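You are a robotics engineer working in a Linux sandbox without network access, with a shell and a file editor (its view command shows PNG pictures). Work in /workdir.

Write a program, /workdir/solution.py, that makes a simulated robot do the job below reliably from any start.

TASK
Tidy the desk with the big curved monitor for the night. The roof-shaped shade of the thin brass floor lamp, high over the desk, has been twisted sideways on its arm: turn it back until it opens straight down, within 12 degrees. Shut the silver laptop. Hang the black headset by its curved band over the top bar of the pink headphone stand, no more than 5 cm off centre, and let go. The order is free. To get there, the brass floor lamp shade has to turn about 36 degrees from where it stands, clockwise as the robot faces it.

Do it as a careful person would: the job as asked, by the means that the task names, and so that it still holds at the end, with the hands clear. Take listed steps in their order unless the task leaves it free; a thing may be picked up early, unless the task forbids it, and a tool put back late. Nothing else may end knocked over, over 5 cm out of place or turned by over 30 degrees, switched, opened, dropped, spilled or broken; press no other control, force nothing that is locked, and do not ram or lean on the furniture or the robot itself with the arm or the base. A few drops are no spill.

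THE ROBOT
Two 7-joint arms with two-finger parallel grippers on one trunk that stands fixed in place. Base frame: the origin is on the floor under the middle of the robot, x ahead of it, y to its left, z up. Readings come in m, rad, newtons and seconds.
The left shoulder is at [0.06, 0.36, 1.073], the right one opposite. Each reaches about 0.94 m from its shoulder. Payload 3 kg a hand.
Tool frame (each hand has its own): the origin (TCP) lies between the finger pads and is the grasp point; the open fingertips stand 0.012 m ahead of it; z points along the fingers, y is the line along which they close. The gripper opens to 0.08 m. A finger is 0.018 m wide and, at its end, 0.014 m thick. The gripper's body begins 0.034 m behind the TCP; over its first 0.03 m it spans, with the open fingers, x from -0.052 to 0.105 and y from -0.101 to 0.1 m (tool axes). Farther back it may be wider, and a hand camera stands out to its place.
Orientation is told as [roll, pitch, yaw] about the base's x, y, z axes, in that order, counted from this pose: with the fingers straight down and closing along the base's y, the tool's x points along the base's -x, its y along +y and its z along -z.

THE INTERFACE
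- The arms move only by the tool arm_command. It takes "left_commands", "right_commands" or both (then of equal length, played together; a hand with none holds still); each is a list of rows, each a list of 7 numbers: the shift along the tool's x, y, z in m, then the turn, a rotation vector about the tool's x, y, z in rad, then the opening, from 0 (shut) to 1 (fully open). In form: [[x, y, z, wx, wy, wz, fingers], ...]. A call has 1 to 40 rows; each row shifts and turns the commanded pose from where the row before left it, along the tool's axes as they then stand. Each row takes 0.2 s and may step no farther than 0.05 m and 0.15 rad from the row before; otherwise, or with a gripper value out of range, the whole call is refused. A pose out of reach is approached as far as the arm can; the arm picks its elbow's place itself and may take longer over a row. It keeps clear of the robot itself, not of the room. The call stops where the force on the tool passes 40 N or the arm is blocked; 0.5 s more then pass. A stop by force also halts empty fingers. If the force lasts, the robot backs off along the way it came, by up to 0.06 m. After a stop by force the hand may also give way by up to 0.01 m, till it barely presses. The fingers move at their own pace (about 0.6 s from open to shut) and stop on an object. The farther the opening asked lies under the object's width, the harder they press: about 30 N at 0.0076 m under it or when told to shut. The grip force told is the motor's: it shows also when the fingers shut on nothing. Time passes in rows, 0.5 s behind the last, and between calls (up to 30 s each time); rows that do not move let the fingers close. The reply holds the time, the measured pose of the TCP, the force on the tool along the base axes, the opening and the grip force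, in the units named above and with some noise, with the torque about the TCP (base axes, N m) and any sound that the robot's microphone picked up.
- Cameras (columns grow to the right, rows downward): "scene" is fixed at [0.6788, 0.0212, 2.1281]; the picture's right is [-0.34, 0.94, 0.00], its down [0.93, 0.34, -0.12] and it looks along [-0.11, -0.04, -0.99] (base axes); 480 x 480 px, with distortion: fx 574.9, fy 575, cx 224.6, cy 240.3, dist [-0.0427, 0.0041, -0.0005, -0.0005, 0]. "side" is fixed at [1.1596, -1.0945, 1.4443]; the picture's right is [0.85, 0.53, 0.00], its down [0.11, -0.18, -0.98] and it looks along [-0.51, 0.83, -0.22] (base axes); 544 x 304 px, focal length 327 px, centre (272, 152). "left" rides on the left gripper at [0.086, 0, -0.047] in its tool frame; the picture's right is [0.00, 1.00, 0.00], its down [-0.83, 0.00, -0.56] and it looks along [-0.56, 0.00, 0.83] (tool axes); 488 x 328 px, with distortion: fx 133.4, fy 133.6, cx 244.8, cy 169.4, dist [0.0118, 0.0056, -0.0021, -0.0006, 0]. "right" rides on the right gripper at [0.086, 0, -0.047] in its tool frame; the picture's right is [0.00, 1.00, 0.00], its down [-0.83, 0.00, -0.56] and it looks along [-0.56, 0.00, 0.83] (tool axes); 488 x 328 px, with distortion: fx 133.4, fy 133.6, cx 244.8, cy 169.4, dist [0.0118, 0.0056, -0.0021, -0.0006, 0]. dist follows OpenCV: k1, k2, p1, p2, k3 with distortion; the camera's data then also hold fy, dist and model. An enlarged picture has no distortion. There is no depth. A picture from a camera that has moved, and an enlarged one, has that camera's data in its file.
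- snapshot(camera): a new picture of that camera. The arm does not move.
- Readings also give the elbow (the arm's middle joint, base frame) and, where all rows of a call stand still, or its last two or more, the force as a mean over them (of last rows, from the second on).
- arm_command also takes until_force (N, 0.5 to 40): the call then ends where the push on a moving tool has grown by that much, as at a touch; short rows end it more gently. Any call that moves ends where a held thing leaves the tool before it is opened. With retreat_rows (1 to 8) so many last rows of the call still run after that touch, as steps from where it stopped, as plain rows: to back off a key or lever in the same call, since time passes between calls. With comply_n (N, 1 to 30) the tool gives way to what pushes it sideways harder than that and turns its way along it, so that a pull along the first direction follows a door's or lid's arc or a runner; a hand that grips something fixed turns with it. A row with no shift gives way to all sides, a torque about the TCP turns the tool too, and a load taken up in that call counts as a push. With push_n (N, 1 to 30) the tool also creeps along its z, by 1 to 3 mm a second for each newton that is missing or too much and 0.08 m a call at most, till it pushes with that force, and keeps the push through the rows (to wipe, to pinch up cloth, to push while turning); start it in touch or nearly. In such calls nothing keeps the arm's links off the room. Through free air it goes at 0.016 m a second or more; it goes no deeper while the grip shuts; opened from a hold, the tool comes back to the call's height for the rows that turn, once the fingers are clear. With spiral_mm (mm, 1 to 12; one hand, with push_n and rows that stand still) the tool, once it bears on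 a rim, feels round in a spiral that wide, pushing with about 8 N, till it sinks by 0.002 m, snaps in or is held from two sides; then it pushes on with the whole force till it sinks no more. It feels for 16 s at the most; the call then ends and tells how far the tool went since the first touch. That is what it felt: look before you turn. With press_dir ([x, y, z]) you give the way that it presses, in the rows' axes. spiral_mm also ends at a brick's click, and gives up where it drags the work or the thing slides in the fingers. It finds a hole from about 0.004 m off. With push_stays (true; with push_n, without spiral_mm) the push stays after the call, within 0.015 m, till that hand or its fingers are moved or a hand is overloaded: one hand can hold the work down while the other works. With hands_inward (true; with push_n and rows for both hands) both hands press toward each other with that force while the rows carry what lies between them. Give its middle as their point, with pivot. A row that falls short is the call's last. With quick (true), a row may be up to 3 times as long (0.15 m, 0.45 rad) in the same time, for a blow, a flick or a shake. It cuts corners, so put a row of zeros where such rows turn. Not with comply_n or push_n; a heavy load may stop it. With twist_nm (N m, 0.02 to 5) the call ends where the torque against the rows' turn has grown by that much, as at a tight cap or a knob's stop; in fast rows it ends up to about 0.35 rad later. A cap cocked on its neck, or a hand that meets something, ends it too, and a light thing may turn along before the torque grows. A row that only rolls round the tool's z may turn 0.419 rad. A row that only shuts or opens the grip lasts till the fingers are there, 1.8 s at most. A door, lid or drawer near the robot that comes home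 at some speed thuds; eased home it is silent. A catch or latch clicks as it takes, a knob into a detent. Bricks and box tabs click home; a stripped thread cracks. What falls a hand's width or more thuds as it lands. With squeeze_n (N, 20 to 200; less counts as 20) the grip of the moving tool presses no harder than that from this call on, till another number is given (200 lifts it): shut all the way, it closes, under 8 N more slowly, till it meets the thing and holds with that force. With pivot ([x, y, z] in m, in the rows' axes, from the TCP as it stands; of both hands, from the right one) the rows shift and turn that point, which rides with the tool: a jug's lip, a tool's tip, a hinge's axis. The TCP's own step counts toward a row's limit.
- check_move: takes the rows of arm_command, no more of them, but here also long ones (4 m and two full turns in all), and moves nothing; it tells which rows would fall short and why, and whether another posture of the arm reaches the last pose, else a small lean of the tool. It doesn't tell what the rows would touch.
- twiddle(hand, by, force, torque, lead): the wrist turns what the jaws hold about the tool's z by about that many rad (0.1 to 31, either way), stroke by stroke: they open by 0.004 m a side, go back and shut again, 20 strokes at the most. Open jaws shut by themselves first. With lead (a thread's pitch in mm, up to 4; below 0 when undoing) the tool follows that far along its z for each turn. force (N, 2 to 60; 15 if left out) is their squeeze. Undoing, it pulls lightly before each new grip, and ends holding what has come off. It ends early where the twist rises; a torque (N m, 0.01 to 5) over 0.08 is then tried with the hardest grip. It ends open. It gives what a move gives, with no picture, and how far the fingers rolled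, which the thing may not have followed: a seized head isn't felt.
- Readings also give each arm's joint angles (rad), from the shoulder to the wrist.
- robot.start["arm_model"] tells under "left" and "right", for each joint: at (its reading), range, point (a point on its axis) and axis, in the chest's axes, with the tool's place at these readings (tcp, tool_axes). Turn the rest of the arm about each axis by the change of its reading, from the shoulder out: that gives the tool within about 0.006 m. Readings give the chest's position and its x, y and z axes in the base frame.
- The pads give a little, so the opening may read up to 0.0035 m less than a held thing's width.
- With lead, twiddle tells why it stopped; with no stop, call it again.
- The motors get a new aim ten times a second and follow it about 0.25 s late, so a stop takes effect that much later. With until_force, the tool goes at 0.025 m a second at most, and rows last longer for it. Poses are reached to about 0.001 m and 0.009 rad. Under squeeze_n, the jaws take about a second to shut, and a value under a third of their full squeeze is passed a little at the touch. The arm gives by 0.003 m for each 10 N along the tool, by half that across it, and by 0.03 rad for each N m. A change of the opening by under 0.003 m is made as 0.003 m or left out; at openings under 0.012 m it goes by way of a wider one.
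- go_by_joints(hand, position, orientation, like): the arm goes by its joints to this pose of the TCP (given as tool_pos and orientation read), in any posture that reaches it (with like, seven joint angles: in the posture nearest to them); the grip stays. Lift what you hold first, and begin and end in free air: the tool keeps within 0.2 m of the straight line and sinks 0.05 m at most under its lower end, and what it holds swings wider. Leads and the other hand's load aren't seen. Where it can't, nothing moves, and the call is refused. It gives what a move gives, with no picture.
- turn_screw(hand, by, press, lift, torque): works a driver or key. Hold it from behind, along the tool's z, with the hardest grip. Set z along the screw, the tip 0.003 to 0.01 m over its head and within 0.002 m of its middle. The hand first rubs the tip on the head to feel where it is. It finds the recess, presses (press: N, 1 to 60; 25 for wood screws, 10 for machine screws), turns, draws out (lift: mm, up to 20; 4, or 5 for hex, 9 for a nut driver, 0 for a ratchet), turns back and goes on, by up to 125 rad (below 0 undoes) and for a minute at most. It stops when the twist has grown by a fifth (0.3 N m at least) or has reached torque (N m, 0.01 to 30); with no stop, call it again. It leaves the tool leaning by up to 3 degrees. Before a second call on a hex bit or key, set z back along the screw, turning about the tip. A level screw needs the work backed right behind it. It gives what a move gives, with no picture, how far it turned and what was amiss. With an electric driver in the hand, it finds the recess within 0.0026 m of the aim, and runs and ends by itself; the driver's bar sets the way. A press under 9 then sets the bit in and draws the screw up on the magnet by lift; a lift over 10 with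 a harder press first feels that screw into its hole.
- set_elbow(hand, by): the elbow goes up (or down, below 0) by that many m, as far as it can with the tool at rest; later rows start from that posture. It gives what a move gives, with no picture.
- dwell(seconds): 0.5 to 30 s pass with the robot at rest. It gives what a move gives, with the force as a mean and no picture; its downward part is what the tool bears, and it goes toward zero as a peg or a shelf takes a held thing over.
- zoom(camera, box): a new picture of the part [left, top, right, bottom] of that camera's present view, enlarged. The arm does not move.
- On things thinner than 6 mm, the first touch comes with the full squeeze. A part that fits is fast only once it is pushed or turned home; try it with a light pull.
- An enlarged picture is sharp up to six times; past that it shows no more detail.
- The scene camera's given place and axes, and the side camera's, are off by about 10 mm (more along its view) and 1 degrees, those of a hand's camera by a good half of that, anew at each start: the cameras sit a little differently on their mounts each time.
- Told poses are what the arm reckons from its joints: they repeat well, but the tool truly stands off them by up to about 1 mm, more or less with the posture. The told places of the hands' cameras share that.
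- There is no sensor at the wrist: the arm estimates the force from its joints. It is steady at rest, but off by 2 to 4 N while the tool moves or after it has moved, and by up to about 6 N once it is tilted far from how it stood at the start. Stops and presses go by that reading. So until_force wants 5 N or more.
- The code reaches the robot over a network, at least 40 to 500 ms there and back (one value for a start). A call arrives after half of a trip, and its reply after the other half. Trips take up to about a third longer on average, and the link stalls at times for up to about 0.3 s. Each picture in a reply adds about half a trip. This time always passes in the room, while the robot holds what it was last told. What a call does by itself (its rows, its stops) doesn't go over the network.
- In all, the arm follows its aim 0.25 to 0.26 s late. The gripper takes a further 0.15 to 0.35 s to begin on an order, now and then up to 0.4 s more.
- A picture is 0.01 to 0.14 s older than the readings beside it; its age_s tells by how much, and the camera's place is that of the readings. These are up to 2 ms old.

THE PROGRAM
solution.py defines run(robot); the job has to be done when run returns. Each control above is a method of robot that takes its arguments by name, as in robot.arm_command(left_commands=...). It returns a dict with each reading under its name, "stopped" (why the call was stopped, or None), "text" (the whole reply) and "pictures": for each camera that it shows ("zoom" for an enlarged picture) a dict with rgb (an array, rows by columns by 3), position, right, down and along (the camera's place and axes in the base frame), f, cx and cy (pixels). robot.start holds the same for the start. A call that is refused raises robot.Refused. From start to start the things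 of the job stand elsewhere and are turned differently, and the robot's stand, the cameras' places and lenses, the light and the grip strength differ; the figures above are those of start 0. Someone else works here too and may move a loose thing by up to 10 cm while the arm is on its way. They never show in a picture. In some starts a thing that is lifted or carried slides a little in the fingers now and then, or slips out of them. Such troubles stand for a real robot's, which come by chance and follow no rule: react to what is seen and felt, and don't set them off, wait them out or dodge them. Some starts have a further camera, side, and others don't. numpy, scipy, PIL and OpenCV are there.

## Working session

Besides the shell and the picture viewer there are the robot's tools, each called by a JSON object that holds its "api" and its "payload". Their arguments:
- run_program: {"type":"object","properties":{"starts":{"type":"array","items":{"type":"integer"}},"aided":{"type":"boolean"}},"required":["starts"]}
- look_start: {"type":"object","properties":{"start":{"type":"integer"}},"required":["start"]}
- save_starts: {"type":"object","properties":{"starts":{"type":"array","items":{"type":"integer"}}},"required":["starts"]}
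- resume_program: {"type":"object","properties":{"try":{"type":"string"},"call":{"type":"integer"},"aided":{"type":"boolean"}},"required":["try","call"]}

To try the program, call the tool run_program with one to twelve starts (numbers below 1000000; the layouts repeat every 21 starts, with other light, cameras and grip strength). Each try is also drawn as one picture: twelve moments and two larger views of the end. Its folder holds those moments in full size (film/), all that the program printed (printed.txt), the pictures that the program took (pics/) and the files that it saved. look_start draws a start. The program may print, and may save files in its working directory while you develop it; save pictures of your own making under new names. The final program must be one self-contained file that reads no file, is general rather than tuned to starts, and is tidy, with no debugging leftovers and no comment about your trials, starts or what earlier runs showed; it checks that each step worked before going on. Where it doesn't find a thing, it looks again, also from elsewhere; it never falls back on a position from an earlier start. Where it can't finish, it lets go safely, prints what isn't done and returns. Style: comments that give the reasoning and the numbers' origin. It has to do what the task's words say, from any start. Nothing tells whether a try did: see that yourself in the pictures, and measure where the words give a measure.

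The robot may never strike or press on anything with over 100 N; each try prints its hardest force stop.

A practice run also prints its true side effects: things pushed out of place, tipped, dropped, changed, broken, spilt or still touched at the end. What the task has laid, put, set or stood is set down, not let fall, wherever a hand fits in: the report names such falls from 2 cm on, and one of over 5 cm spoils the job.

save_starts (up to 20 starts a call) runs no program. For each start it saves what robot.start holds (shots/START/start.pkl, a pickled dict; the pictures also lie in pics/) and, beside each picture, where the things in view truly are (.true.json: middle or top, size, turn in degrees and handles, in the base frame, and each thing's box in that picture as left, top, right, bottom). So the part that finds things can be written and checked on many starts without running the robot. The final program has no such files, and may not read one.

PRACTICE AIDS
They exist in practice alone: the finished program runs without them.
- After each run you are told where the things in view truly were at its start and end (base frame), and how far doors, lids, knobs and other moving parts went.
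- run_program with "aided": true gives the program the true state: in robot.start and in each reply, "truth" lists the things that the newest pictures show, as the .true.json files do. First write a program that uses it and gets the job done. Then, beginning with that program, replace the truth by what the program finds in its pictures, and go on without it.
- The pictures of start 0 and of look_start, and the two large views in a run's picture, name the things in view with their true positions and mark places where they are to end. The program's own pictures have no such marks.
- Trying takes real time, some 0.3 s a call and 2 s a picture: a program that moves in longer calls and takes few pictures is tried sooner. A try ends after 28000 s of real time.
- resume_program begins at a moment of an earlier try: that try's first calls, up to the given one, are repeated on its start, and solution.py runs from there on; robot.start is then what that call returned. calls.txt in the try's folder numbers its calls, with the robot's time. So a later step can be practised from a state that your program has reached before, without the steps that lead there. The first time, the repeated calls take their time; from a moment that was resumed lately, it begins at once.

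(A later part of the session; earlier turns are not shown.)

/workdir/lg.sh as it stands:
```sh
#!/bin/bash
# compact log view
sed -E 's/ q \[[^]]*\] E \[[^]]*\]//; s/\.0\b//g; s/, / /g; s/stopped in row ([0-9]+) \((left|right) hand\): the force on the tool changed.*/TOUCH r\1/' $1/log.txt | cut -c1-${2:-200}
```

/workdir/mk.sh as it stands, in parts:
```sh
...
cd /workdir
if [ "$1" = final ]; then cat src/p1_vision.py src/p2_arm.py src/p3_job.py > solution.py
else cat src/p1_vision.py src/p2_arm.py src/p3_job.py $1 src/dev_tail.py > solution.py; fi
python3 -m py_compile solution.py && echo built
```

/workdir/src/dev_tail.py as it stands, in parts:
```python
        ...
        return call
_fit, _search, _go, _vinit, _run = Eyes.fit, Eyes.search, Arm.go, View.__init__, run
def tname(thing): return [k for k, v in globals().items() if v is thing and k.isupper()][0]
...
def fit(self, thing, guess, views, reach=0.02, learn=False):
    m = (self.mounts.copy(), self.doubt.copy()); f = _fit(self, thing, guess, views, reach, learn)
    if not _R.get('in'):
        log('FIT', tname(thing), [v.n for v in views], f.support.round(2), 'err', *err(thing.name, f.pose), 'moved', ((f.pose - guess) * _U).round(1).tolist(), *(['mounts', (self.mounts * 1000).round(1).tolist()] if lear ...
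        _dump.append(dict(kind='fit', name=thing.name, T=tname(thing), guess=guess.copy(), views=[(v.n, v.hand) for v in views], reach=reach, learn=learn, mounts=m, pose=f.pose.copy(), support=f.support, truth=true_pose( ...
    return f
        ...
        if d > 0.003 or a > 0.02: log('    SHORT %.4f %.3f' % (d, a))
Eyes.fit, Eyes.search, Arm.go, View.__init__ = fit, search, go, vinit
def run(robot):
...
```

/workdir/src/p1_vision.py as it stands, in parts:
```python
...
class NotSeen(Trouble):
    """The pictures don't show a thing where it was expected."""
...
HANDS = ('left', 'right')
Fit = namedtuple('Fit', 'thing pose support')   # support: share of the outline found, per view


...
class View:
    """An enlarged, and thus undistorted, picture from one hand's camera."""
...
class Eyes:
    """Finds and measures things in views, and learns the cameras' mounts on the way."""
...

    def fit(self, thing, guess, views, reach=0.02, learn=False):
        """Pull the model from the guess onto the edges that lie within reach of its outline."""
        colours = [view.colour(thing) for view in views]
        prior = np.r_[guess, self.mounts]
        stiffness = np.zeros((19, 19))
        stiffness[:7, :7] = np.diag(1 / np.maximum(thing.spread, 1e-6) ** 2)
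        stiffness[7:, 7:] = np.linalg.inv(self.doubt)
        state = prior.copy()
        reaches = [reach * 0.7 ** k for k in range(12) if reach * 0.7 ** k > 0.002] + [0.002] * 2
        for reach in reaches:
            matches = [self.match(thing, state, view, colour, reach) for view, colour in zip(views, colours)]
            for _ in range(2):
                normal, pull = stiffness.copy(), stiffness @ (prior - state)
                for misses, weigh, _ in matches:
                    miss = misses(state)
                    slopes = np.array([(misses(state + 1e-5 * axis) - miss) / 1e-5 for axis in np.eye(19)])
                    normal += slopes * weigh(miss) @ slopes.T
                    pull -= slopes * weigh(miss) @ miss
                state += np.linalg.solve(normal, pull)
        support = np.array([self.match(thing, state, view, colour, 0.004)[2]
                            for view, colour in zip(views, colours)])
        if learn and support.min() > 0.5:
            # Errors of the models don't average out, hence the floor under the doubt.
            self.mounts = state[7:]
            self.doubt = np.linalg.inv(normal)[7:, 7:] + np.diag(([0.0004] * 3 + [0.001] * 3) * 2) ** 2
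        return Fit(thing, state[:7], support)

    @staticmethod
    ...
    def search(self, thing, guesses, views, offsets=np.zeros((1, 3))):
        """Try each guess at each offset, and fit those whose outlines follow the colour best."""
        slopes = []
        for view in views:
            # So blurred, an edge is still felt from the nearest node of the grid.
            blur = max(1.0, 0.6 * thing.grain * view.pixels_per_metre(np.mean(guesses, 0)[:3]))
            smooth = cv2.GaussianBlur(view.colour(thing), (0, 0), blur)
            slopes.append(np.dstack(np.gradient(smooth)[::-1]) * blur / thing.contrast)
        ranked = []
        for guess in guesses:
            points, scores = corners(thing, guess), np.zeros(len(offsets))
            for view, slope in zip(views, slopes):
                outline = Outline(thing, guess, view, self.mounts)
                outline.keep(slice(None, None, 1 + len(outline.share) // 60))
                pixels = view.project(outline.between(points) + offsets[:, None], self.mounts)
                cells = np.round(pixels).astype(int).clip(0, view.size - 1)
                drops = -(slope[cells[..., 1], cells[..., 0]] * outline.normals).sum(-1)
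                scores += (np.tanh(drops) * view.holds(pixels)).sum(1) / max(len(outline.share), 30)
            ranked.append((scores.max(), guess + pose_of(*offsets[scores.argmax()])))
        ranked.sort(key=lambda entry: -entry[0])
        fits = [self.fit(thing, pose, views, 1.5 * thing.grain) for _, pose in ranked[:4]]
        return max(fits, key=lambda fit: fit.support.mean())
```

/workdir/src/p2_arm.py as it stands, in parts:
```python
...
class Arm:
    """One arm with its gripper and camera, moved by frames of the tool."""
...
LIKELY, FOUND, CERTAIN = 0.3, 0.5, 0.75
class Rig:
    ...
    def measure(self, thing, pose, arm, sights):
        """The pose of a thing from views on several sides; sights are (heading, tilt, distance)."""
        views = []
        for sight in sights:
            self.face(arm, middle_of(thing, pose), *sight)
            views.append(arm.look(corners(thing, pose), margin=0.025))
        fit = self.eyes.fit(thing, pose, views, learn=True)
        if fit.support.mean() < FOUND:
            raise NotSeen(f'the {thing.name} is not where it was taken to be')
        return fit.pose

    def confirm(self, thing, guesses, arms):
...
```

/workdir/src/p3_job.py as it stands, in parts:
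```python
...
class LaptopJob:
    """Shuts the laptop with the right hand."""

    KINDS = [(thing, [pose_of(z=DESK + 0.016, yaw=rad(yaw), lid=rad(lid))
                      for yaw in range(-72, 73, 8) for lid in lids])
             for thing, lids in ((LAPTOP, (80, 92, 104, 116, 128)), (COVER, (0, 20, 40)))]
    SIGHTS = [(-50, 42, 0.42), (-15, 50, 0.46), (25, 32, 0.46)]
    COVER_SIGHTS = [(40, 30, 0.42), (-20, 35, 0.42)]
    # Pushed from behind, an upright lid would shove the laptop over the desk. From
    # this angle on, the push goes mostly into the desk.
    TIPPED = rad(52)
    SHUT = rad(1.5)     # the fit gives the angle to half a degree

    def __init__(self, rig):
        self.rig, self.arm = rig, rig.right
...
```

```bash
cd /workdir && cp -r src src_v2 && python3 - <<'E'
import re
p='src/p1_vision.py'; s=open(p).read()
s=s.replace("""Fit = namedtuple('Fit', 'thing pose support')   # support: share of the outline found, per view
""","""# support is the share of the outline that was found, per view; mounts and doubt are as in Eyes.
Fit = namedtuple('Fit', 'thing pose support mounts doubt')
""")
s=s.replace("def fit(self, thing, guess, views, reach=0.02, learn=False):","def fit(self, thing, guess, views, reach):")
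s=s.replace("""        if learn and support.min() > 0.5:
            # Errors of the models don't average out, hence the floor under the doubt.
            self.mounts = state[7:]
            self.doubt = np.linalg.inv(normal)[7:, 7:] + np.diag(([0.0004] * 3 + [0.001] * 3) * 2) ** 2
        return Fit(thing, state[:7], support)
""","""        return Fit(thing, state[:7], support, state[7:], np.linalg.inv(normal)[7:, 7:])

    def best_fit(self, thing, guesses, views):
        \"\"\"A long reach pulls in from afar but may end on a shadow, so each guess also gets a short one.\"\"\"
        fits = [self.fit(thing, guess, views, grains * thing.grain) for guess in guesses for grains in (2, 0.7)]
        return max(fits, key=lambda fit: fit.support.mean())

    def learn(self, fit):
        \"\"\"Keep what a fit says of the mounts. Models' errors don't average out, so some doubt stays.\"\"\"
        self.mounts = fit.mounts
        self.doubt = fit.doubt + np.diag(([0.0004] * 3 + [0.001] * 3) * 2) ** 2
""")
s=s.replace("""        fits = [self.fit(thing, pose, views, 1.5 * thing.grain) for _, pose in ranked[:4]]
        return max(fits, key=lambda fit: fit.support.mean())
""","""        return self.best_fit(thing, [pose for _, pose in ranked[:4]], views)
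""")
open(p,'w').write(s)
p='src/p2_arm.py'; s=open(p).read()
s=s.replace("""        fit = self.eyes.fit(thing, pose, views, learn=True)
        if fit.support.mean() < FOUND:
            raise NotSeen(f'the {thing.name} is not where it was taken to be')
        return fit.pose
""","""        fit = self.eyes.best_fit(thing, [pose], views)
        if fit.support.mean() < FOUND:
            raise NotSeen(f'the {thing.name} is not where it was taken to be')
        if fit.support.min() > FOUND:
            self.eyes.learn(fit)
        return fit.pose
""")
open(p,'w').write(s)
p='src/p3_job.py'; s=open(p).read()
s=s.replace("SIGHTS = [(-50, 42, 0.42), (-15, 50, 0.46), (25, 32, 0.46)]","SIGHTS = [(-30, 42, 0.46), (0, 52, 0.46), (35, 32, 0.46)]")
open(p,'w').write(s)
p='src/dev_tail.py'; s=open(p).read()
s=s.replace("_fit, _search, _go, _vinit, _run = Eyes.fit,","_fit, _search, _go, _vinit, _run = Eyes.best_fit,")
s=s.replace("""def fit(self, thing, guess, views, reach=0.02, learn=False):
    m = (self.mounts.copy(), self.doubt.copy()); f = _fit(self, thing, guess, views, reach, learn)
""","""def fit(self, thing, guesses, views):
    m = (self.mounts.copy(), self.doubt.copy()); f = _fit(self, thing, guesses, views); guess = guesses[0]; learn = True; reach = 0
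""")
s=s.replace("(self.mounts * 1000).round(1).tolist()] if learn","(f.mounts * 1000).round(1).tolist()] if learn")
s=s.replace("Eyes.fit, Eyes.search, Arm.go, View.__init__ = fit,","Eyes.best_fit, Eyes.search, Arm.go, View.__init__ = fit,")
open(p,'w').write(s)
E
./mk.sh
```

```text
built
```

{"api": "run_program", "payload": {"starts": [32,33,34,35,36,37,38,39,40,41,42,43], "aided": true}}

```text
start 32: the program ran to its end; ended at 479 s after 225 calls; force stops 0; side effects: headset tipped; headset was dropped, not set down; picture: runs/015_start32/film.png
truly, at the start (base frame, m): brass floor lamp shade middle [0.661, 0.017, 1.32], turned to -36.0 degrees (shut -40.0, open 40.0); silver laptop lid middle [0.735, -0.292, 0.844], turned to 104.1 degrees (shut 0.0, open 130.0); headset middle [0.389, 0.052, 0.813], turned 97.0 degrees; headphone stand middle [0.478, 0.17, 0.812], turned -90.0 degrees
truly, at the end (base frame, m): brass floor lamp shade middle [0.66, 0.009, 1.322], turned to -0.9 degrees (shut -40.0, open 40.0); silver laptop lid middle [0.61, -0.225, 0.739], turned to -0.0 degrees (shut 0.0, open 130.0); headset middle [0.436, 0.088, 0.753], turned -86.0 degrees; headphone stand middle [0.478, 0.17, 0.812], turned -90.0 degrees
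truly, parts that move: brass floor lamp shade turns from -40 (shut) to 40 (open) degrees: -36 at the start, -36.2 to -0.9 on the way, -0.9 at the end; silver laptop lid turns from 0 (shut) to 130 (open) degrees: 104.1 at the start, -0 to 104.1 on the way, -0 at the end; silver laptop power button slides from 0 (shut) to 2 (open) mm: -0 at the start, -0 to -0 on the way, -0 at the end; mist diffuser lid turns from 0 (shut) to 100 (open) degrees: -0 at the start, -0 to -0 on the way, -0 at the end; brass floor lamp switch turns from -12 (shut) to 12 (open) degrees: -12 at the start, -12 to -12 on the way, -12 at the end; mist diffuser mist button slides from 0 (shut) to 2 (open) mm: -0 at the start, -0 to -0 on the way, -0 at the end
Hanging the headset: the left hand was stopped: stopped in row 4 (left hand): the held thing left the tool; the commanded pose is now the measured one
Hanging the headset: the left hand was stopped: stopped in row 5 (left hand): the held thing left the tool; the commanded pose is now the measured one
Hanging the headset: the fingers missed the band
Hanging the headset: the fingers missed the band
Hanging the headset: the fingers missed the band
Not done: Hanging the headset

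start 33: the program ran to its end; ended at 223 s after 128 calls; force stops 0; side effects: none; picture: runs/015_start33/film.png
truly, at the start (base frame, m): brass floor lamp shade middle [0.611, -0.033, 1.32], turned to -36.0 degrees (shut -40.0, open 40.0); silver laptop lid middle [0.685, -0.342, 0.844], turned to 104.1 degrees (shut 0.0, open 130.0); headset middle [0.313, -0.146, 0.813], turned -1.0 degrees; headphone stand middle [0.428, 0.12, 0.812], turned -90.0 degrees; brass floor lamp switch middle [0.741, -0.04, 1.337], turned to -12.0 degrees (shut -12.0, open 12.0)
truly, at the end (base frame, m): brass floor lamp shade middle [0.61, -0.04, 1.322], turned to -0.8 degrees (shut -40.0, open 40.0); silver laptop lid middle [0.561, -0.276, 0.739], turned to -0.0 degrees (shut 0.0, open 130.0); headset middle [0.438, 0.12, 0.828], turned 90.0 degrees; headphone stand middle [0.428, 0.12, 0.812], turned -90.0 degrees
truly, parts that move: brass floor lamp shade turns from -40 (shut) to 40 (open) degrees: -36 at the start, -36 to -0.8 on the way, -0.8 at the end; silver laptop lid turns from 0 (shut) to 130 (open) degrees: 104.1 at the start, -0 to 104.1 on the way, -0 at the end; brass floor lamp switch turns from -12 (shut) to 12 (open) degrees: -12 at the start, -12 to -12 on the way, -12 at the end; silver laptop power button slides from 0 (shut) to 2 (open) mm: -0 at the start, -0 to -0 on the way, -0 at the end; mist diffuser lid turns from 0 (shut) to 100 (open) degrees: -0 at the start, -0 to -0 on the way, -0 at the end; mist diffuser mist button slides from 0 (shut) to 2 (open) mm: -0 at the start, -0 to -0 on the way, -0 at the end
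Done.

start 34: the program ran to its end; ended at 186 s after 123 calls; force stops 0; side effects: none; picture: runs/015_start34/film.png
truly, at the start (base frame, m): brass floor lamp shade middle [0.611, -0.033, 1.32], turned to -36.0 degrees (shut -40.0, open 40.0); silver laptop lid middle [0.686, -0.342, 0.844], turned to 104.1 degrees (shut 0.0, open 130.0); headset middle [0.317, -0.101, 0.813], turned -177.0 degrees; headphone stand middle [0.428, 0.12, 0.812], turned -90.0 degrees; brass floor lamp switch middle [0.741, -0.04, 1.337], turned to -12.0 degrees (shut -12.0, open 12.0)
truly, at the end (base frame, m): brass floor lamp shade middle [0.61, -0.04, 1.322], turned to -0.8 degrees (shut -40.0, open 40.0); silver laptop lid middle [0.56, -0.275, 0.739], turned to -0.0 degrees (shut 0.0, open 130.0); headset middle [0.438, 0.119, 0.828], turned -90.0 degrees; headphone stand middle [0.428, 0.12, 0.812], turned -90.0 degrees
truly, parts that move: brass floor lamp shade turns from -40 (shut) to 40 (open) degrees: -36 at the start, -36.2 to -0.8 on the way, -0.8 at the end; silver laptop lid turns from 0 (shut) to 130 (open) degrees: 104.1 at the start, -0 to 104.2 on the way, -0 at the end; brass floor lamp switch turns from -12 (shut) to 12 (open) degrees: -12 at the start, -12 to -12 on the way, -12 at the end; silver laptop power button slides from 0 (shut) to 2 (open) mm: -0 at the start, -0 to -0 on the way, -0 at the end; mist diffuser lid turns from 0 (shut) to 100 (open) degrees: -0 at the start, -0 to -0 on the way, -0 at the end; mist diffuser mist button slides from 0 (shut) to 2 (open) mm: -0 at the start, -0 to -0 on the way, -0 at the end
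Done.

start 35: the program ran to its end; ended at 187 s after 123 calls; force stops 0; side effects: none; picture: runs/015_start35/film.png
truly, at the start (base frame, m): brass floor lamp shade middle [0.711, 0.067, 1.32], turned to -36.0 degrees (shut -40.0, open 40.0); silver laptop lid middle [0.785, -0.242, 0.844], turned to 104.1 degrees (shut 0.0, open 130.0); headset middle [0.424, 0.063, 0.813], turned -4.0 degrees; headphone stand middle [0.528, 0.22, 0.812], turned -90.0 degrees
truly, at the end (base frame, m): brass floor lamp shade middle [0.71, 0.059, 1.322], turned to -0.3 degrees (shut -40.0, open 40.0); silver laptop lid middle [0.66, -0.175, 0.739], turned to -0.0 degrees (shut 0.0, open 130.0); headset middle [0.538, 0.22, 0.828], turned 91.0 degrees; headphone stand middle [0.528, 0.22, 0.812], turned -90.0 degrees
truly, parts that move: brass floor lamp shade turns from -40 (shut) to 40 (open) degrees: -36 at the start, -36.2 to -0.3 on the way, -0.3 at the end; silver laptop lid turns from 0 (shut) to 130 (open) degrees: 104.1 at the start, -0 to 104.3 on the way, -0 at the end; brass floor lamp switch turns from -12 (shut) to 12 (open) degrees: -12 at the start, -12 to -12 on the way, -12 at the end; silver laptop power button slides from 0 (shut) to 2 (open) mm: -0 at the start, -0 to -0 on the way, -0 at the end; mist diffuser lid turns from 0 (shut) to 100 (open) degrees: -0 at the start, -0 to -0 on the way, -0 at the end; mist diffuser mist button slides from 0 (shut) to 2 (open) mm: -0 at the start, -0 to -0 on the way, -0 at the end
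Done.

start 36: the program ran to its end; ended at 197 s after 123 calls; force stops 0; side effects: none; picture: runs/015_start36/film.png
truly, at the start (base frame, m): brass floor lamp shade middle [0.711, 0.017, 1.32], turned to -36.0 degrees (shut -40.0, open 40.0); silver laptop lid middle [0.785, -0.292, 0.844], turned to 104.1 degrees (shut 0.0, open 130.0); headset middle [0.5, -0.01, 0.813], turned 180.0 degrees; headphone stand middle [0.528, 0.17, 0.812], turned -90.0 degrees
truly, at the end (base frame, m): brass floor lamp shade middle [0.71, 0.008, 1.322], turned to 0.0 degrees (shut -40.0, open 40.0); silver laptop lid middle [0.66, -0.225, 0.739], turned to -0.0 degrees (shut 0.0, open 130.0); headset middle [0.538, 0.169, 0.828], turned -90.0 degrees; headphone stand middle [0.528, 0.17, 0.812], turned -90.0 degrees
truly, parts that move: brass floor lamp shade turns from -40 (shut) to 40 (open) degrees: -36 at the start, -36.2 to 0 on the way, 0 at the end; silver laptop lid turns from 0 (shut) to 130 (open) degrees: 104.1 at the start, -0 to 104.1 on the way, -0 at the end; brass floor lamp switch turns from -12 (shut) to 12 (open) degrees: -12 at the start, -12 to -12 on the way, -12 at the end; silver laptop power button slides from 0 (shut) to 2 (open) mm: -0 at the start, -0 to -0 on the way, -0 at the end; mist diffuser mist button slides from 0 (shut) to 2 (open) mm: -0 at the start, -0 to -0 on the way, -0 at the end; mist diffuser lid turns from 0 (shut) to 100 (open) degrees: -0 at the start, -0 to -0 on the way, -0 at the end
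Done.

start 37: the program ran to its end; ended at 298 s after 183 calls; force stops 0; side effects: none; picture: runs/015_start37/film.png
truly, at the start (base frame, m): brass floor lamp shade middle [0.661, 0.017, 1.32], turned to -36.0 degrees (shut -40.0, open 40.0); silver laptop lid middle [0.735, -0.292, 0.844], turned to 104.1 degrees (shut 0.0, open 130.0); headset middle [0.45, -0.01, 0.813], turned 180.0 degrees; headphone stand middle [0.478, 0.17, 0.812], turned -90.0 degrees
truly, at the end (base frame, m): brass floor lamp shade middle [0.659, 0.008, 1.322], turned to -0.5 degrees (shut -40.0, open 40.0); silver laptop lid middle [0.611, -0.226, 0.739], turned to -0.0 degrees (shut 0.0, open 130.0); headset middle [0.488, 0.169, 0.828], turned -89.0 degrees; headphone stand middle [0.478, 0.17, 0.812], turned -90.0 degrees
truly, parts that move: brass floor lamp shade turns from -40 (shut) to 40 (open) degrees: -36 at the start, -36.5 to -0.5 on the way, -0.5 at the end; silver laptop lid turns from 0 (shut) to 130 (open) degrees: 104.1 at the start, -0 to 104.2 on the way, -0 at the end; brass floor lamp switch turns from -12 (shut) to 12 (open) degrees: -12 at the start, -12 to -12 on the way, -12 at the end; mist diffuser lid turns from 0 (shut) to 100 (open) degrees: -0 at the start, -0 to -0 on the way, -0 at the end; silver laptop power button slides from 0 (shut) to 2 (open) mm: -0 at the start, -0 to -0 on the way, -0 at the end; mist diffuser mist button slides from 0 (shut) to 2 (open) mm: -0 at the start, -0 to -0 on the way, -0 at the end
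Hanging the headset: the left hand was stopped: stopped in row 20 (left hand): the held thing left the tool; the commanded pose is now the measured one
Done.

start 38: the program ran to its end; ended at 196 s after 129 calls; force stops 0; side effects: none; picture: runs/015_start38/film.png
truly, at the start (base frame, m): brass floor lamp shade middle [0.711, 0.017, 1.32], turned to -36.0 degrees (shut -40.0, open 40.0); silver laptop lid middle [0.785, -0.292, 0.844], turned to 104.1 degrees (shut 0.0, open 130.0); headset middle [0.5, -0.01, 0.813], turned 180.0 degrees; headphone stand middle [0.528, 0.17, 0.812], turned -90.0 degrees
truly, at the end (base frame, m): brass floor lamp shade middle [0.71, 0.009, 1.322], turned to -1.0 degrees (shut -40.0, open 40.0); silver laptop lid middle [0.66, -0.225, 0.739], turned to -0.0 degrees (shut 0.0, open 130.0); headset middle [0.538, 0.169, 0.828], turned -90.0 degrees; headphone stand middle [0.528, 0.17, 0.812], turned -90.0 degrees
truly, parts that move: brass floor lamp shade turns from -40 (shut) to 40 (open) degrees: -36 at the start, -36.2 to -1 on the way, -1 at the end; silver laptop lid turns from 0 (shut) to 130 (open) degrees: 104.1 at the start, -0 to 104.3 on the way, -0 at the end; brass floor lamp switch turns from -12 (shut) to 12 (open) degrees: -12 at the start, -12 to -12 on the way, -12 at the end; silver laptop power button slides from 0 (shut) to 2 (open) mm: -0 at the start, -0 to -0 on the way, -0 at the end; mist diffuser lid turns from 0 (shut) to 100 (open) degrees: -0 at the start, -0 to -0 on the way, -0 at the end; mist diffuser mist button slides from 0 (shut) to 2 (open) mm: -0 at the start, -0 to -0 on the way, -0 at the end
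Done.

start 39: the program ran to its end; ended at 183 s after 123 calls; force stops 1, the hardest at 40 N; side effects: none; picture: runs/015_start39/film.png
truly, at the start (base frame, m): brass floor lamp shade middle [0.661, 0.017, 1.32], turned to -36.0 degrees (shut -40.0, open 40.0); silver laptop lid middle [0.735, -0.292, 0.844], turned to 104.1 degrees (shut 0.0, open 130.0); headset middle [0.45, -0.01, 0.813], turned 180.0 degrees; headphone stand middle [0.478, 0.17, 0.812], turned -90.0 degrees
truly, at the end (base frame, m): brass floor lamp shade middle [0.66, 0.01, 1.322], turned to -0.4 degrees (shut -40.0, open 40.0); silver laptop lid middle [0.61, -0.225, 0.739], turned to -0.0 degrees (shut 0.0, open 130.0); headset middle [0.488, 0.168, 0.828], turned -90.0 degrees; headphone stand middle [0.478, 0.17, 0.812], turned -90.0 degrees
truly, parts that move: brass floor lamp shade turns from -40 (shut) to 40 (open) degrees: -36 at the start, -36.2 to -0.4 on the way, -0.4 at the end; silver laptop lid turns from 0 (shut) to 130 (open) degrees: 104.1 at the start, -0 to 104.1 on the way, -0 at the end; brass floor lamp switch turns from -12 (shut) to 12 (open) degrees: -12 at the start, -12 to -12 on the way, -12 at the end; silver laptop power button slides from 0 (shut) to 2 (open) mm: -0 at the start, -0 to -0 on the way, -0 at the end; mist diffuser lid turns from 0 (shut) to 100 (open) degrees: -0 at the start, -0 to -0 on the way, -0 at the end; mist diffuser mist button slides from 0 (shut) to 2 (open) mm: -0 at the start, -0 to -0 on the way, -0 at the end
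Done.

start 40: the program ran to its end; ended at 186 s after 123 calls; force stops 0; side effects: none; picture: runs/015_start40/film.png
truly, at the start (base frame, m): brass floor lamp shade middle [0.661, 0.017, 1.32], turned to -36.0 degrees (shut -40.0, open 40.0); silver laptop lid middle [0.735, -0.292, 0.844], turned to 104.1 degrees (shut 0.0, open 130.0); headset middle [0.45, -0.01, 0.813], turned 180.0 degrees; headphone stand middle [0.478, 0.17, 0.812], turned -90.0 degrees
truly, at the end (base frame, m): brass floor lamp shade middle [0.66, 0.009, 1.322], turned to -0.6 degrees (shut -40.0, open 40.0); silver laptop lid middle [0.61, -0.225, 0.739], turned to -0.0 degrees (shut 0.0, open 130.0); headset middle [0.488, 0.169, 0.828], turned -90.0 degrees; headphone stand middle [0.478, 0.17, 0.812], turned -90.0 degrees
truly, parts that move: brass floor lamp shade turns from -40 (shut) to 40 (open) degrees: -36 at the start, -36.4 to -0.6 on the way, -0.6 at the end; silver laptop lid turns from 0 (shut) to 130 (open) degrees: 104.1 at the start, -0 to 104.1 on the way, -0 at the end; brass floor lamp switch turns from -12 (shut) to 12 (open) degrees: -12 at the start, -12 to -12 on the way, -12 at the end; silver laptop power button slides from 0 (shut) to 2 (open) mm: -0 at the start, -0 to -0 on the way, -0 at the end; mist diffuser lid turns from 0 (shut) to 100 (open) degrees: -0 at the start, -0 to -0 on the way, -0 at the end; mist diffuser mist button slides from 0 (shut) to 2 (open) mm: -0 at the start, -0 to -0 on the way, -0 at the end
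Done.

start 41: the program ran to its end; ended at 182 s after 123 calls; force stops 0; side effects: none; picture: runs/015_start41/film.png
truly, at the start (base frame, m): brass floor lamp shade middle [0.661, 0.017, 1.32], turned to -36.0 degrees (shut -40.0, open 40.0); silver laptop lid middle [0.735, -0.292, 0.844], turned to 104.1 degrees (shut 0.0, open 130.0); headset middle [0.45, -0.01, 0.813], turned 180.0 degrees; headphone stand middle [0.478, 0.17, 0.812], turned -90.0 degrees
truly, at the end (base frame, m): brass floor lamp shade middle [0.659, 0.009, 1.322], turned to 0.1 degrees (shut -40.0, open 40.0); silver laptop lid middle [0.61, -0.225, 0.739], turned to -0.0 degrees (shut 0.0, open 130.0); headset middle [0.488, 0.17, 0.828], turned -89.0 degrees; headphone stand middle [0.478, 0.17, 0.812], turned -90.0 degrees
truly, parts that move: brass floor lamp shade turns from -40 (shut) to 40 (open) degrees: -36 at the start, -36.4 to 0.1 on the way, 0.1 at the end; silver laptop lid turns from 0 (shut) to 130 (open) degrees: 104.1 at the start, -0 to 104.2 on the way, -0 at the end; brass floor lamp switch turns from -12 (shut) to 12 (open) degrees: -12 at the start, -12 to -12 on the way, -12 at the end; silver laptop power button slides from 0 (shut) to 2 (open) mm: -0 at the start, -0 to -0 on the way, -0 at the end; mist diffuser lid turns from 0 (shut) to 100 (open) degrees: -0 at the start, -0 to -0 on the way, -0 at the end; mist diffuser mist button slides from 0 (shut) to 2 (open) mm: -0 at the start, -0 to -0 on the way, -0 at the end
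Done.

start 42: the program ran to its end; ended at 185 s after 123 calls; force stops 0; side effects: none; picture: runs/015_start42/film.png
truly, at the start (base frame, m): brass floor lamp shade middle [0.711, 0.067, 1.32], turned to -36.0 degrees (shut -40.0, open 40.0); silver laptop lid middle [0.785, -0.242, 0.844], turned to 104.1 degrees (shut 0.0, open 130.0); headset middle [0.417, 0.048, 0.813], turned -9.0 degrees; headphone stand middle [0.528, 0.22, 0.812], turned -90.0 degrees
truly, at the end (base frame, m): brass floor lamp shade middle [0.71, 0.06, 1.322], turned to -0.4 degrees (shut -40.0, open 40.0); silver laptop lid middle [0.662, -0.176, 0.739], turned to -0.0 degrees (shut 0.0, open 130.0); headset middle [0.538, 0.22, 0.828], turned 90.0 degrees; headphone stand middle [0.528, 0.22, 0.812], turned -90.0 degrees
truly, parts that move: brass floor lamp shade turns from -40 (shut) to 40 (open) degrees: -36 at the start, -36.2 to -0.4 on the way, -0.4 at the end; silver laptop lid turns from 0 (shut) to 130 (open) degrees: 104.1 at the start, -0 to 104.1 on the way, -0 at the end; brass floor lamp switch turns from -12 (shut) to 12 (open) degrees: -12 at the start, -12 to -12 on the way, -12 at the end; silver laptop power button slides from 0 (shut) to 2 (open) mm: -0 at the start, -0 to -0 on the way, -0 at the end; mist diffuser lid turns from 0 (shut) to 100 (open) degrees: -0 at the start, -0 to -0 on the way, -0 at the end; mist diffuser mist button slides from 0 (shut) to 2 (open) mm: -0 at the start, -0 to -0 on the way, -0 at the end
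Done.

start 43: the program ran to its end; ended at 201 s after 123 calls; force stops 1, the hardest at 40 N; side effects: none; picture: runs/015_start43/film.png
truly, at the start (base frame, m): brass floor lamp shade middle [0.661, 0.017, 1.32], turned to -36.0 degrees (shut -40.0, open 40.0); silver laptop lid middle [0.735, -0.292, 0.844], turned to 104.1 degrees (shut 0.0, open 130.0); headset middle [0.407, 0.027, 0.813], turned 90.0 degrees; headphone stand middle [0.478, 0.17, 0.812], turned -90.0 degrees
truly, at the end (base frame, m): brass floor lamp shade middle [0.66, 0.008, 1.322], turned to -0.4 degrees (shut -40.0, open 40.0); silver laptop lid middle [0.61, -0.225, 0.739], turned to -0.0 degrees (shut 0.0, open 130.0); headset middle [0.488, 0.169, 0.828], turned 91.0 degrees; headphone stand middle [0.478, 0.17, 0.812], turned -90.0 degrees
truly, parts that move: brass floor lamp shade turns from -40 (shut) to 40 (open) degrees: -36 at the start, -36.5 to -0.4 on the way, -0.4 at the end; silver laptop lid turns from 0 (shut) to 130 (open) degrees: 104.1 at the start, -0 to 104.1 on the way, -0 at the end; brass floor lamp switch turns from -12 (shut) to 12 (open) degrees: -12 at the start, -12 to -12 on the way, -12 at the end; silver laptop power button slides from 0 (shut) to 2 (open) mm: -0 at the start, -0 to -0 on the way, -0 at the end; mist diffuser lid turns from 0 (shut) to 100 (open) degrees: -0 at the start, -0 to -0 on the way, -0 at the end; mist diffuser mist button slides from 0 (shut) to 2 (open) mm: -0 at the start, -0 to -0 on the way, -0 at the end
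Done.
```

```bash
cd /workdir && ./lg.sh runs/015_start32 190 | awk '/FIT HEADSET/{f=1} f' | grep -v -E 'L 1 \{\} .*1\.35|R 1 \{\}' | head -120
```

```text
FIT HEADSET [25 27] [0.91 0.9 ] err [-0.8 -0.8 -2 -0 -0 0.1 0] ('tilt' 0) moved [2.7 -2.2 -1.5 0.7 0.1 -0.4 0] mounts [-0.3 -3.1 1 5.4 -1.8 -3.8 0 0 0 0 0 0]
  #28 L 10 {} t 45.5 [0.4168 0.055 0.9699] [0 0 8] F [-0.5 -0.2 0.4] gap 0.036  
CONFIRM HEADSET [29] [0.87] err [-0.4 -0.3 -2.4 0 -0 0 0] ('tilt' 0) pose [388.6 51.8 759.6 0 -0 7 0] 0.1s
  #30 L 3 {} t 47.5 [0.4163 0.055 0.9278] [-0 0 7] F [0.7 -0.9 3.1] gap 0.036  
CONFIRM HEADSET [31] [0.8] err [-0.2 -0.3 -2.3 -0 0 -0.1 0] ('tilt' 0) pose [388.8 51.6 759.7 -0 0 6.9 0] 0.1s
  #32 L 12 {'until_force': 8} t 51.2 [0.4163 0.0552 0.8872] [0 0 6] F [-0.6 -0.4 2] gap 0.036  
  #33 L 1 {'squeeze_n': 200} t 52.7 [0.4165 0.0552 0.8873] [0 0 6] F [-0.1 -0.1 2.1] gap 0.016  
CONFIRM LOOSE_HEADSET [34] [0.81] err [1.2 -0.6 -2.2 0.1 1.6 -0.4 0] ('tilt' 0) pose [388.8 51.3 759.8 0.1 1.6 6.6 0] 0.3s
    truth headset [0.389 0.052 0.813] -> [0.389 0.05 0.828] 97 1
  #35 L 3 {} t 54.8 [0.4168 0.0527 0.9025] [1 -0 6] F [-0.4 -0.2 -3.2] gap 0.016  
CONFIRM LOOSE_HEADSET [36] [0.76] err [0.9 -0 -2.1 0.9 1.2 -0.6 0] ('tilt' 1) pose [388.8 50.6 775 0.9 1.2 6.4 0] 0.3s
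    truth headset [0.389 0.05 0.828] -> [0.389 0.03 0.828] 97 1
  #37 L 4 {} t 57.1 [0.4162 0.0327 0.903] [1 -0 6] F [-0.2 2.1 -1.2] gap 0.016  
    truth headset [0.389 0.03 0.828] -> [0.432 0.013 0.811] 92 11
  #38 L 4 {} t 58.8 [0.4754 0.0304 0.9212] [0 -1 0] F [-0.2 -0.4 0.5] gap 0 stopped in row 4 (left hand): the held thing left the tool; the commanded pose is now the  
    truth headset [0.432 0.013 0.811] -> [0.436 -0.13 0.748] -88 104
  #39 L 1 {} t 60.2 [0.4754 0.0304 0.9211] [0 -1 0] F [-0.1 -0.2 0.7] gap 0.016  
  #40 L 3 {} t 61.6 [0.4745 0.0303 0.9701] [0 -1 0] F [-1.7 0.9 0.4] gap 0.016  
PRINT Hanging the headset: the left hand was stopped: stopped in row 4 (left hand): the held thing left the tool; the commanded pose is now the measured one
  #41 L 12 {} t 64.8 [0.3007 0.2191 1.3501] [0 -0 0] F [-0.1 0.2 0.2] gap 0.0796  
SEARCH STAND [44 45] [0.8  0.76] err [-1.8 -1.7 0.4 -0.1 0.1 -3.3 0]  pose [478.6 168.3 721.4 -0.1 0.1 -3.3 0] 1.3s
  #46 L 8 {} t 71.6 [0.3847 0.1041 1.0766] [0 -11 35] F [0.8 -0.6 1.2] gap 0.0796  
  #48 L 5 {} t 73.9 [0.4187 0.1694 1.0932] [-0 0 -0] F [0.7 -3.2 -0.7] gap 0.0796  
  #50 L 9 {} t 77 [0.4441 0.2628 1.0593] [0 -11 -70] F [-0.5 -0.1 0.8] gap 0.0796  
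FIT STAND [47 49 51] [0.97 0.95 0.89] err [-0.5 -0.2 0 0.1 -0.1 0.2 0]  moved [1.3 1.5 -0.4 0.1 -0.2 3.5 0] mounts [0.4 -2.9 0.9 4.9 -1.8 -3.6 0 0 0 0 0 0]
  #52 L 9 {} t 80.1 [0.2999 0.2195 1.3504] [0 -1 0] F [-0.6 0.6 0.5] gap 0.0796  
SEARCH HEADSET [55 56] [0.42 0.39] err [-3.1 48 64.7 0.9 -0.1 0.2 0] ('tilt' 104) pose [432.9 -81.3 761.7 0.9 -0.1 2.2 0] 2.8s
SEARCH LOOSE_HEADSET [55 56] [0.9  0.89] err [1.6 -5 -12 105.9 -0 0.1 0] ('tilt' 104) pose [435.8 -85.9 750 105.9 -0 2.1 0] 20.2s
  #57 L 12 {} t 109.4 [0.4194 -0.1305 1.0535] [0 10 -0] F [-0.5 0.6 -0.3] gap 0.0796  
    SHORT 0.0038 0.009
  #59 L 9 {} t 112.5 [0.4182 -0.0781 1.0505] [0 2 -70] F [-0.4 -0.6 1.2] gap 0.0796  
FIT LOOSE_HEADSET [58 60] [0.8  0.85] err [-0.3 -0 -2 103.8 -0.3 -0.2 0] ('tilt' 104) moved [-1.7 5.4 8.2 -2.1 -0.3 -0.2 0] mounts [0.2 -3.2 0.8 5.7 -1.4 -3.7 0 0 0 0 0 0]
  #61 L 10 {} t 115.9 [0.4394 -0.211 0.9691] [0 0 3] F [-0.2 0.3 2.3] gap 0.0356  
CONFIRM HEADSET [62] [0.77] err [0.1 0.3 -1.4 103.2 -0.3 -0.5 0] ('tilt' 104) pose [434.7 -80 758.3 103.2 -0.3 1.5 0] 0.1s
  #63 L 3 {} t 118.1 [0.4383 -0.2117 0.9288] [-0 0 2] F [-0.2 -0.4 1.9] gap 0.0356  
CONFIRM HEADSET [64] [0.83] err [0 0.6 -1.3 103.4 -0.3 -0.5 0] ('tilt' 104) pose [434.7 -79.8 758.5 103.4 -0.3 1.5 0] 0.1s
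  #65 L 40 {'until_force': 8} t 127.5 [0.4392 -0.2115 0.7729] [0 -0 2] F [-2.1 1.4 3.5] gap 0.0356  
  #66 L 12 {'until_force': 8} t 130.9 [0.4393 -0.2109 0.7321] [0 -0 2] F [-0.2 -0.3 4.1] gap 0.0356 TOUCH r12
  #67 L 1 {} t 131.9 [0.4392 -0.2111 0.7332] [0 -0 2] F [-0.7 -0.7 2.8] gap 0.0356  
  #68 L 1 {'squeeze_n': 20} t 134.2 [0.4392 -0.2111 0.7332] [-0 -0 2] F [-0.8 -0.9 2.2] gap 0.0168  
    truth headset [0.436 -0.131 0.748] -> [0.435 -0.11 0.82] 92 16
  #69 L 19 {} t 138.8 [0.4364 -0.1328 0.9052] [-0 0 2] F [-1.1 -0.8 -2.2] gap 0.016  
CONFIRM LOOSE_HEADSET [70] [0.78] err [-0.2 -0.1 -1.3 16.2 0 -1.2 0] ('tilt' 16) pose [434.6 -95.9 770.7 16.2 0 0.8 0] 0.3s
  #71 L 1 {} t 140.6 [0.4363 -0.1326 0.9054] [0 0 2] F [-1 -0.9 -1.9] gap 0.016  
    truth headset [0.435 -0.11 0.82] -> [0.435 -0.111 0.809] 92 16
  #72 L 7 {'until_force': 6} t 143.1 [0.4366 -0.1333 0.8942] [0 0 2] F [-1.8 -0.2 -0.4] gap 0.016 TOUCH r7
  #73 L 1 {} t 144.6 [0.4363 -0.1324 0.8943] [0 0 2] F [-1.5 -0.7 1.7] gap 0.022  
CONFIRM LOOSE_HEADSET [74] [0.83] err [-0.3 0.9 -1.9 16.7 -0.1 -0.7 0] ('tilt' 17) pose [434.4 -96.5 758.3 16.7 -0.1 1.3 0] 0.1s
    truth headset [0.435 -0.112 0.809] -> [0.434 -0.086 0.813] 92 1
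  #75 L 16 {} t 149.1 [0.4617 -0.0837 0.8851] [-0 -0 1] F [-2.4 0.3 0.7] gap 0.022  
CONFIRM LOOSE_HEADSET [76] [0.83] err [-0.2 -0.1 -3.8 1.1 -0.2 -0.2 0] ('tilt' 1) pose [433.9 -85.1 758.3 1.1 -0.2 1.8 0] 0.2s
  #77 L 1 {} t 150.8 [0.4614 -0.0864 0.885] [-0 -0 2] F [-1.3 0.9 0.6] gap 0.022  
  #78 L 1 {'squeeze_n': 200} t 152.2 [0.4616 -0.0864 0.8858] [-0 -0 2] F [-0.8 0.2 0.7] gap 0.016  
CONFIRM LOOSE_HEADSET [79] [0.89] err [-0.3 -0.1 -3.9 1.1 -0 -0.6 0] ('tilt' 1) pose [433.7 -85.1 758.2 1.1 -0 1.4 0] 0.3s
    truth headset [0.434 -0.086 0.813] -> [0.434 -0.085 0.829] 92 0
  #80 L 3 {} t 154.3 [0.4614 -0.0844 0.9016] [-1 0 2] F [-0.1 -0.3 -2.8] gap 0.016  
CONFIRM LOOSE_HEADSET [81] [0.89] err [-0.9 0.5 -4.8 0.5 0.2 -0.5 0] ('tilt' 0) pose [432.9 -84.1 773.2 0.5 0.2 1.5 0] 0.3s
    truth headset [0.434 -0.085 0.829] -> [0.437 0.073 0.761] -76 92
  #82 L 6 {} t 156.6 [0.4729 -0.0033 0.916] [-1 -0 1] F [-0.6 -0.9 -0.1] gap 0 stopped in row 5 (left hand): the held thing left the tool; the commanded pose is now the  
    SHORT 0.0340 0.005
    truth headset [0.437 0.073 0.761] -> [0.436 0.088 0.753] -86 101
  #83 L 1 {} t 158 [0.4727 -0.0032 0.916] [-1 -0 1] F [-0.1 -1.1 -0.1] gap 0.016  
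  #84 L 3 {} t 159.4 [0.4732 -0.0013 0.9695] [-1 -0 1] F [1.1 -0.6 1.2] gap 0.016  
PRINT Hanging the headset: the left hand was stopped: stopped in row 5 (left hand): the held thing left the tool; the commanded pose is now the measured one
  #85 L 12 {} t 162.6 [0.2991 0.2185 1.3509] [-0 0 0] F [0.9 -0.2 1.2] gap 0.08  
SEARCH STAND [88 89] [0.71 0.82] err [-1.7 2.3 0.2 0.1 0.1 4.1 0]  pose [478.7 172.3 721.2 0.1 0.1 4.1 0] 1.5s
  #90 L 8 {} t 169.4 [0.3863 0.1101 1.0756] [0 -11 35] F [0.8 0.8 1.8] gap 0.08  
  #92 L 5 {} t 171.7 [0.4188 0.1728 1.0934] [-0 -0 -0] F [-1.7 -1.5 0.5] gap 0.08  
  #94 L 9 {} t 174.7 [0.4438 0.2677 1.0604] [0 -11 -70] F [0.4 -0.5 0.4] gap 0.08  
FIT STAND [91 93 95] [0.92 0.87 0.87] err [-0.6 0.2 -0.5 0.2 -0 -0.5 0]  moved [1.1 -2.1 -0.7 0.1 -0.1 -4.7 0] mounts [0.4 -3.1 0.9 5 -1.3 -3.5 0 0 0 0 0 0]
  #96 L 9 {} t 177.8 [0.3008 0.2191 1.3502] [0 -0 -0] F [0.1 0.4 0.1] gap 0.08  
  #97 L 1 {} t 179 [0.3004 0.2203 1.3497] [-0 1 0] F [-0.8 0.5 0.2] gap 0.08  
SEARCH HEADSET [99 100] [0.14 0.48] err [501.5 -296.6 60 -3.8 0 16.9 0] ('tilt' 101) pose [938.7 -211.8 762.1 -3.8 0 20.9 0] 3.3s
SEARCH LOOSE_HEADSET [99 100] [0.87 0.96] err [-0.3 0.7 -6.4 101 0.6 -2.9 0] ('tilt' 101) pose [436.5 38.7 756.3 101 0.6 181.1 0] 21.7s
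  #101 L 9 {} t 208.4 [0.3995 0.0888 1.0622] [0 6 0] F [-2.3 -0.1 -0.2] gap 0.08  
  #103 L 9 {} t 211.4 [0.4176 0.1409 1.0579] [0 2 -70] F [-1.9 -1.8 1.7] gap 0.08  
FIT LOOSE_HEADSET [102 104] [0.89 0.78] err [0.1 0.2 -2.8 100.2 1 -3.4 0] ('tilt' 101) moved [-0 -0.7 2.9 -0.8 0.4 -0.4 0] mounts [0.4 -3.3 0.8 5.6 -0.8 -3.6 0 0 0 0 0 0]
  #105 L 13 {} t 215.4 [0.4003 0.1612 0.9705] [0 0 28] F [-0.2 -0.7 1.5] gap 0.0356  
CONFIRM HEADSET [106] [0.88] err [-0.3 0 -2.3 -100.2 -1 -3.4 0] ('tilt' 101) pose [436.1 37.8 759.7 -100.2 -1 0.6 0] 0.1s
  #107 L 3 {} t 217.3 [0.4002 0.1613 0.9273] [0 0 28] F [-0.9 -0.5 1.5] gap 0.0356  
CONFIRM HEADSET [108] [0.87] err [-0.5 0 -2 -100.1 -1 -3.2 0] ('tilt' 101) pose [436.1 37.8 760 -100.1 -1 0.8 0] 0.1s
  #109 L 40 {'until_force': 8} t 223.9 [0.4014 0.1619 0.8355] [0 -1 28] F [-1.1 0.1 3.1] gap 0.0356 TOUCH r26
  #110 L 1 {} t 224.9 [0.4002 0.162 0.8364] [0 -0 28] F [-0.3 -0.4 1.3] gap 0.0356  
  #111 L 1 {'squeeze_n': 20} t 227.6 [0.4004 0.1621 0.8365] [0 -0 28] F [-0.4 -0.4 1.3] gap 0  
  #112 L 1 {} t 229 [0.4004 0.1621 0.8365] [0 -0 28] F [-0.3 -0.4 1.4] gap 0.016  
  #113 L 7 {} t 231.2 [0.3994 0.1617 0.9703] [0 -0 28] F [0.4 0.7 0.9] gap 0.016  
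PRINT Hanging the headset: the fingers missed the band
  #114 L 10 {} t 234.1 [0.3007 0.2202 1.3496] [-0 0 0] F [0.8 0.9 -1.1] gap 0.0796  
SEARCH STAND [117 118] [0.7  0.77] err [-3.1 2.7 0.2 0 0.1 -4.2 0]  pose [477.3 172.7 721.2 0 0.1 -4.2 0] 1.5s
  #119 L 8 {} t 240.9 [0.385 0.1089 1.0764] [0 -11 35] F [0.7 1 2.1] gap 0.0796  
  #121 L 5 {} t 243.1 [0.4174 0.1727 1.0926] [-0 -0 -0] F [-0.5 -0.4 0.2] gap 0.0796  
  #123 L 9 {} t 246.3 [0.4429 0.268 1.0591] [0 -11 -70] F [0 0.3 1.7] gap 0.0796  
FIT STAND [120 122 124] [0.95 0.87 0.81] err [-0.8 0.6 -0.3 0.2 0.1 -0.8 0]  moved [2.4 -2.1 -0.5 0.2 -0 3.4 0] mounts [0.6 -3.2 0.9 4.9 -1.4 -3.3 0 0 0 0 0 0]
  #125 L 9 {} t 249.4 [0.3001 0.2192 1.3499] [0 -0 0] F [-0.8 -0.2 -1.6] gap 0.0796  
SEARCH HEADSET [128 129] [0.34 0.28] err [-13.6 -18 59.6 -1.2 -0.2 -5.3 0] ('tilt' 101) pose [422.6 68.9 761.7 -1.2 -0.2 -1.3 0] 3.4s
SEARCH LOOSE_HEADSET [128 129] [0.89 0.93] err [-0.1 0.6 -7.5 101 0.6 -2.9 0] ('tilt' 101) pose [436.7 38.6 755.2 101 0.6 181.1 0] 22.4s
  #130 L 9 {} t 281 [0.3977 0.088 1.0608] [0 6 0] F [-1.1 0.1 1.4] gap 0.0796  
  #132 L 9 {} t 284.1 [0.4163 0.1414 1.0572] [-0 2 -70] F [0.4 -2.4 1.5] gap 0.0796  
FIT LOOSE_HEADSET [131 133] [0.88 0.79] err [0.1 -0 -2.9 100.2 1 -3.4 0] ('tilt' 101) moved [-0.3 -0.8 3.9 -0.8 0.4 -0.5 0] mounts [0.4 -3.3 0.8 5.5 -1.8 -3.2 0 0 0 0 0 0]
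  #134 L 6 {} t 286.7 [0.4707 0.1621 0.9694] [-0 -0 -28] F [-0.4 -0.4 1.3] gap 0.0516  
CONFIRM HEADSET [135] [0.78] err [0.1 0.1 -4 -102.2 -0.9 -3.5 0] ('tilt' 101) pose [436.4 38.3 759.7 -102.2 -0.9 0.5 0] 0.1s
  #136 L 3 {} t 288.6 [0.4714 0.1617 0.9282] [0 0 -28] F [-0.5 -0.8 0.8] gap 0.0356  
CONFIRM HEADSET [137] [0.76] err [-0.2 0.1 -3.7 -102.3 -0.7 -3.8 0] ('tilt' 101) pose [435.9 38.3 760.2 -102.3 -0.7 0.2 0] 0.1s
  #138 L 40 {'until_force': 8} t 291.1 [0.4709 0.1619 0.9146] [0 -0 -28] F [0.7 -1.5 1.9] gap 0.0356 TOUCH r6
  #139 L 1 {} t 292.1 [0.4708 0.1619 0.9158] [0 -0 -28] F [0.5 -1.6 1.3] gap 0.0356  
  #140 L 1 {'squeeze_n': 20} t 294.7 [0.4708 0.162 0.9158] [0 -0 -28] F [0.4 -1.8 1.2] gap 0  
  #141 L 1 {} t 296.1 [0.4708 0.162 0.9158] [0 -0 -28] F [0.7 -1.6 1.3] gap 0.016  
  #142 L 3 {} t 297.6 [0.4703 0.1618 0.9707] [0 -0 -28] F [-0.7 -0.1 -0.3] gap 0.016  
PRINT Hanging the headset: the fingers missed the band
  #143 L 11 {} t 300.6 [0.2997 0.2197 1.3488] [0 0 -0] F [1.4 -0.9 -1.3] gap 0.0796  
SEARCH STAND [146 147] [0.65 0.79] err [0.5 -1.1 0.3 0.2 0.1 4 0]  pose [480.9 168.9 721.3 0.2 0.1 4 0] 1.4s
  #148 L 8 {} t 307.3 [0.389 0.1052 1.077] [0 -11 35] F [1.2 0.4 2.4] gap 0.0796  
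  #150 L 5 {} t 309.5 [0.4209 0.1697 1.0934] [-0 0 -0] F [-0.7 0.2 0.5] gap 0.0796  
  #152 L 9 {} t 312.7 [0.4467 0.2647 1.0597] [0 -11 -70] F [-1.4 -0.6 1] gap 0.0796  
FIT STAND [149 151 153] [0.93 0.88 0.9 ] err [-0.1 0.5 -0.2 0.2 -0.1 -0.7 0]  moved [-0.6 1.6 -0.5 -0 -0.2 -4.7 0] mounts [0.7 -3.1 0.9 4.9 -1.9 -2.6 0 0 0 0 0 0]
  #154 L 9 {} t 315.8 [0.2989 0.2185 1.3488] [0 -0 0] F [2 -0.6 0.8] gap 0.0796  
SEARCH HEADSET [157 158] [0.21 0.48] err [485.5 -299.1 60.2 -0.7 0 13.5 0] ('tilt' 101) pose [921.7 -211.7 762.2 -0.7 0 17.5 0] 3.3s
SEARCH LOOSE_HEADSET [157 158] [0.89 0.91] err [-0.1 1.1 -7.7 101 0.6 -2.7 0] ('tilt' 101) pose [436.9 39.1 755 101 0.6 181.3 0] 20.9s
  #159 L 9 {} t 345.4 [0.3983 0.0877 1.0605] [0 6 0] F [0.6 0.9 0.5] gap 0.0796  
  #161 L 9 {} t 348.5 [0.4175 0.1411 1.0572] [-0 2 -70] F [-0.9 -1.2 -0.9] gap 0.0796  
```

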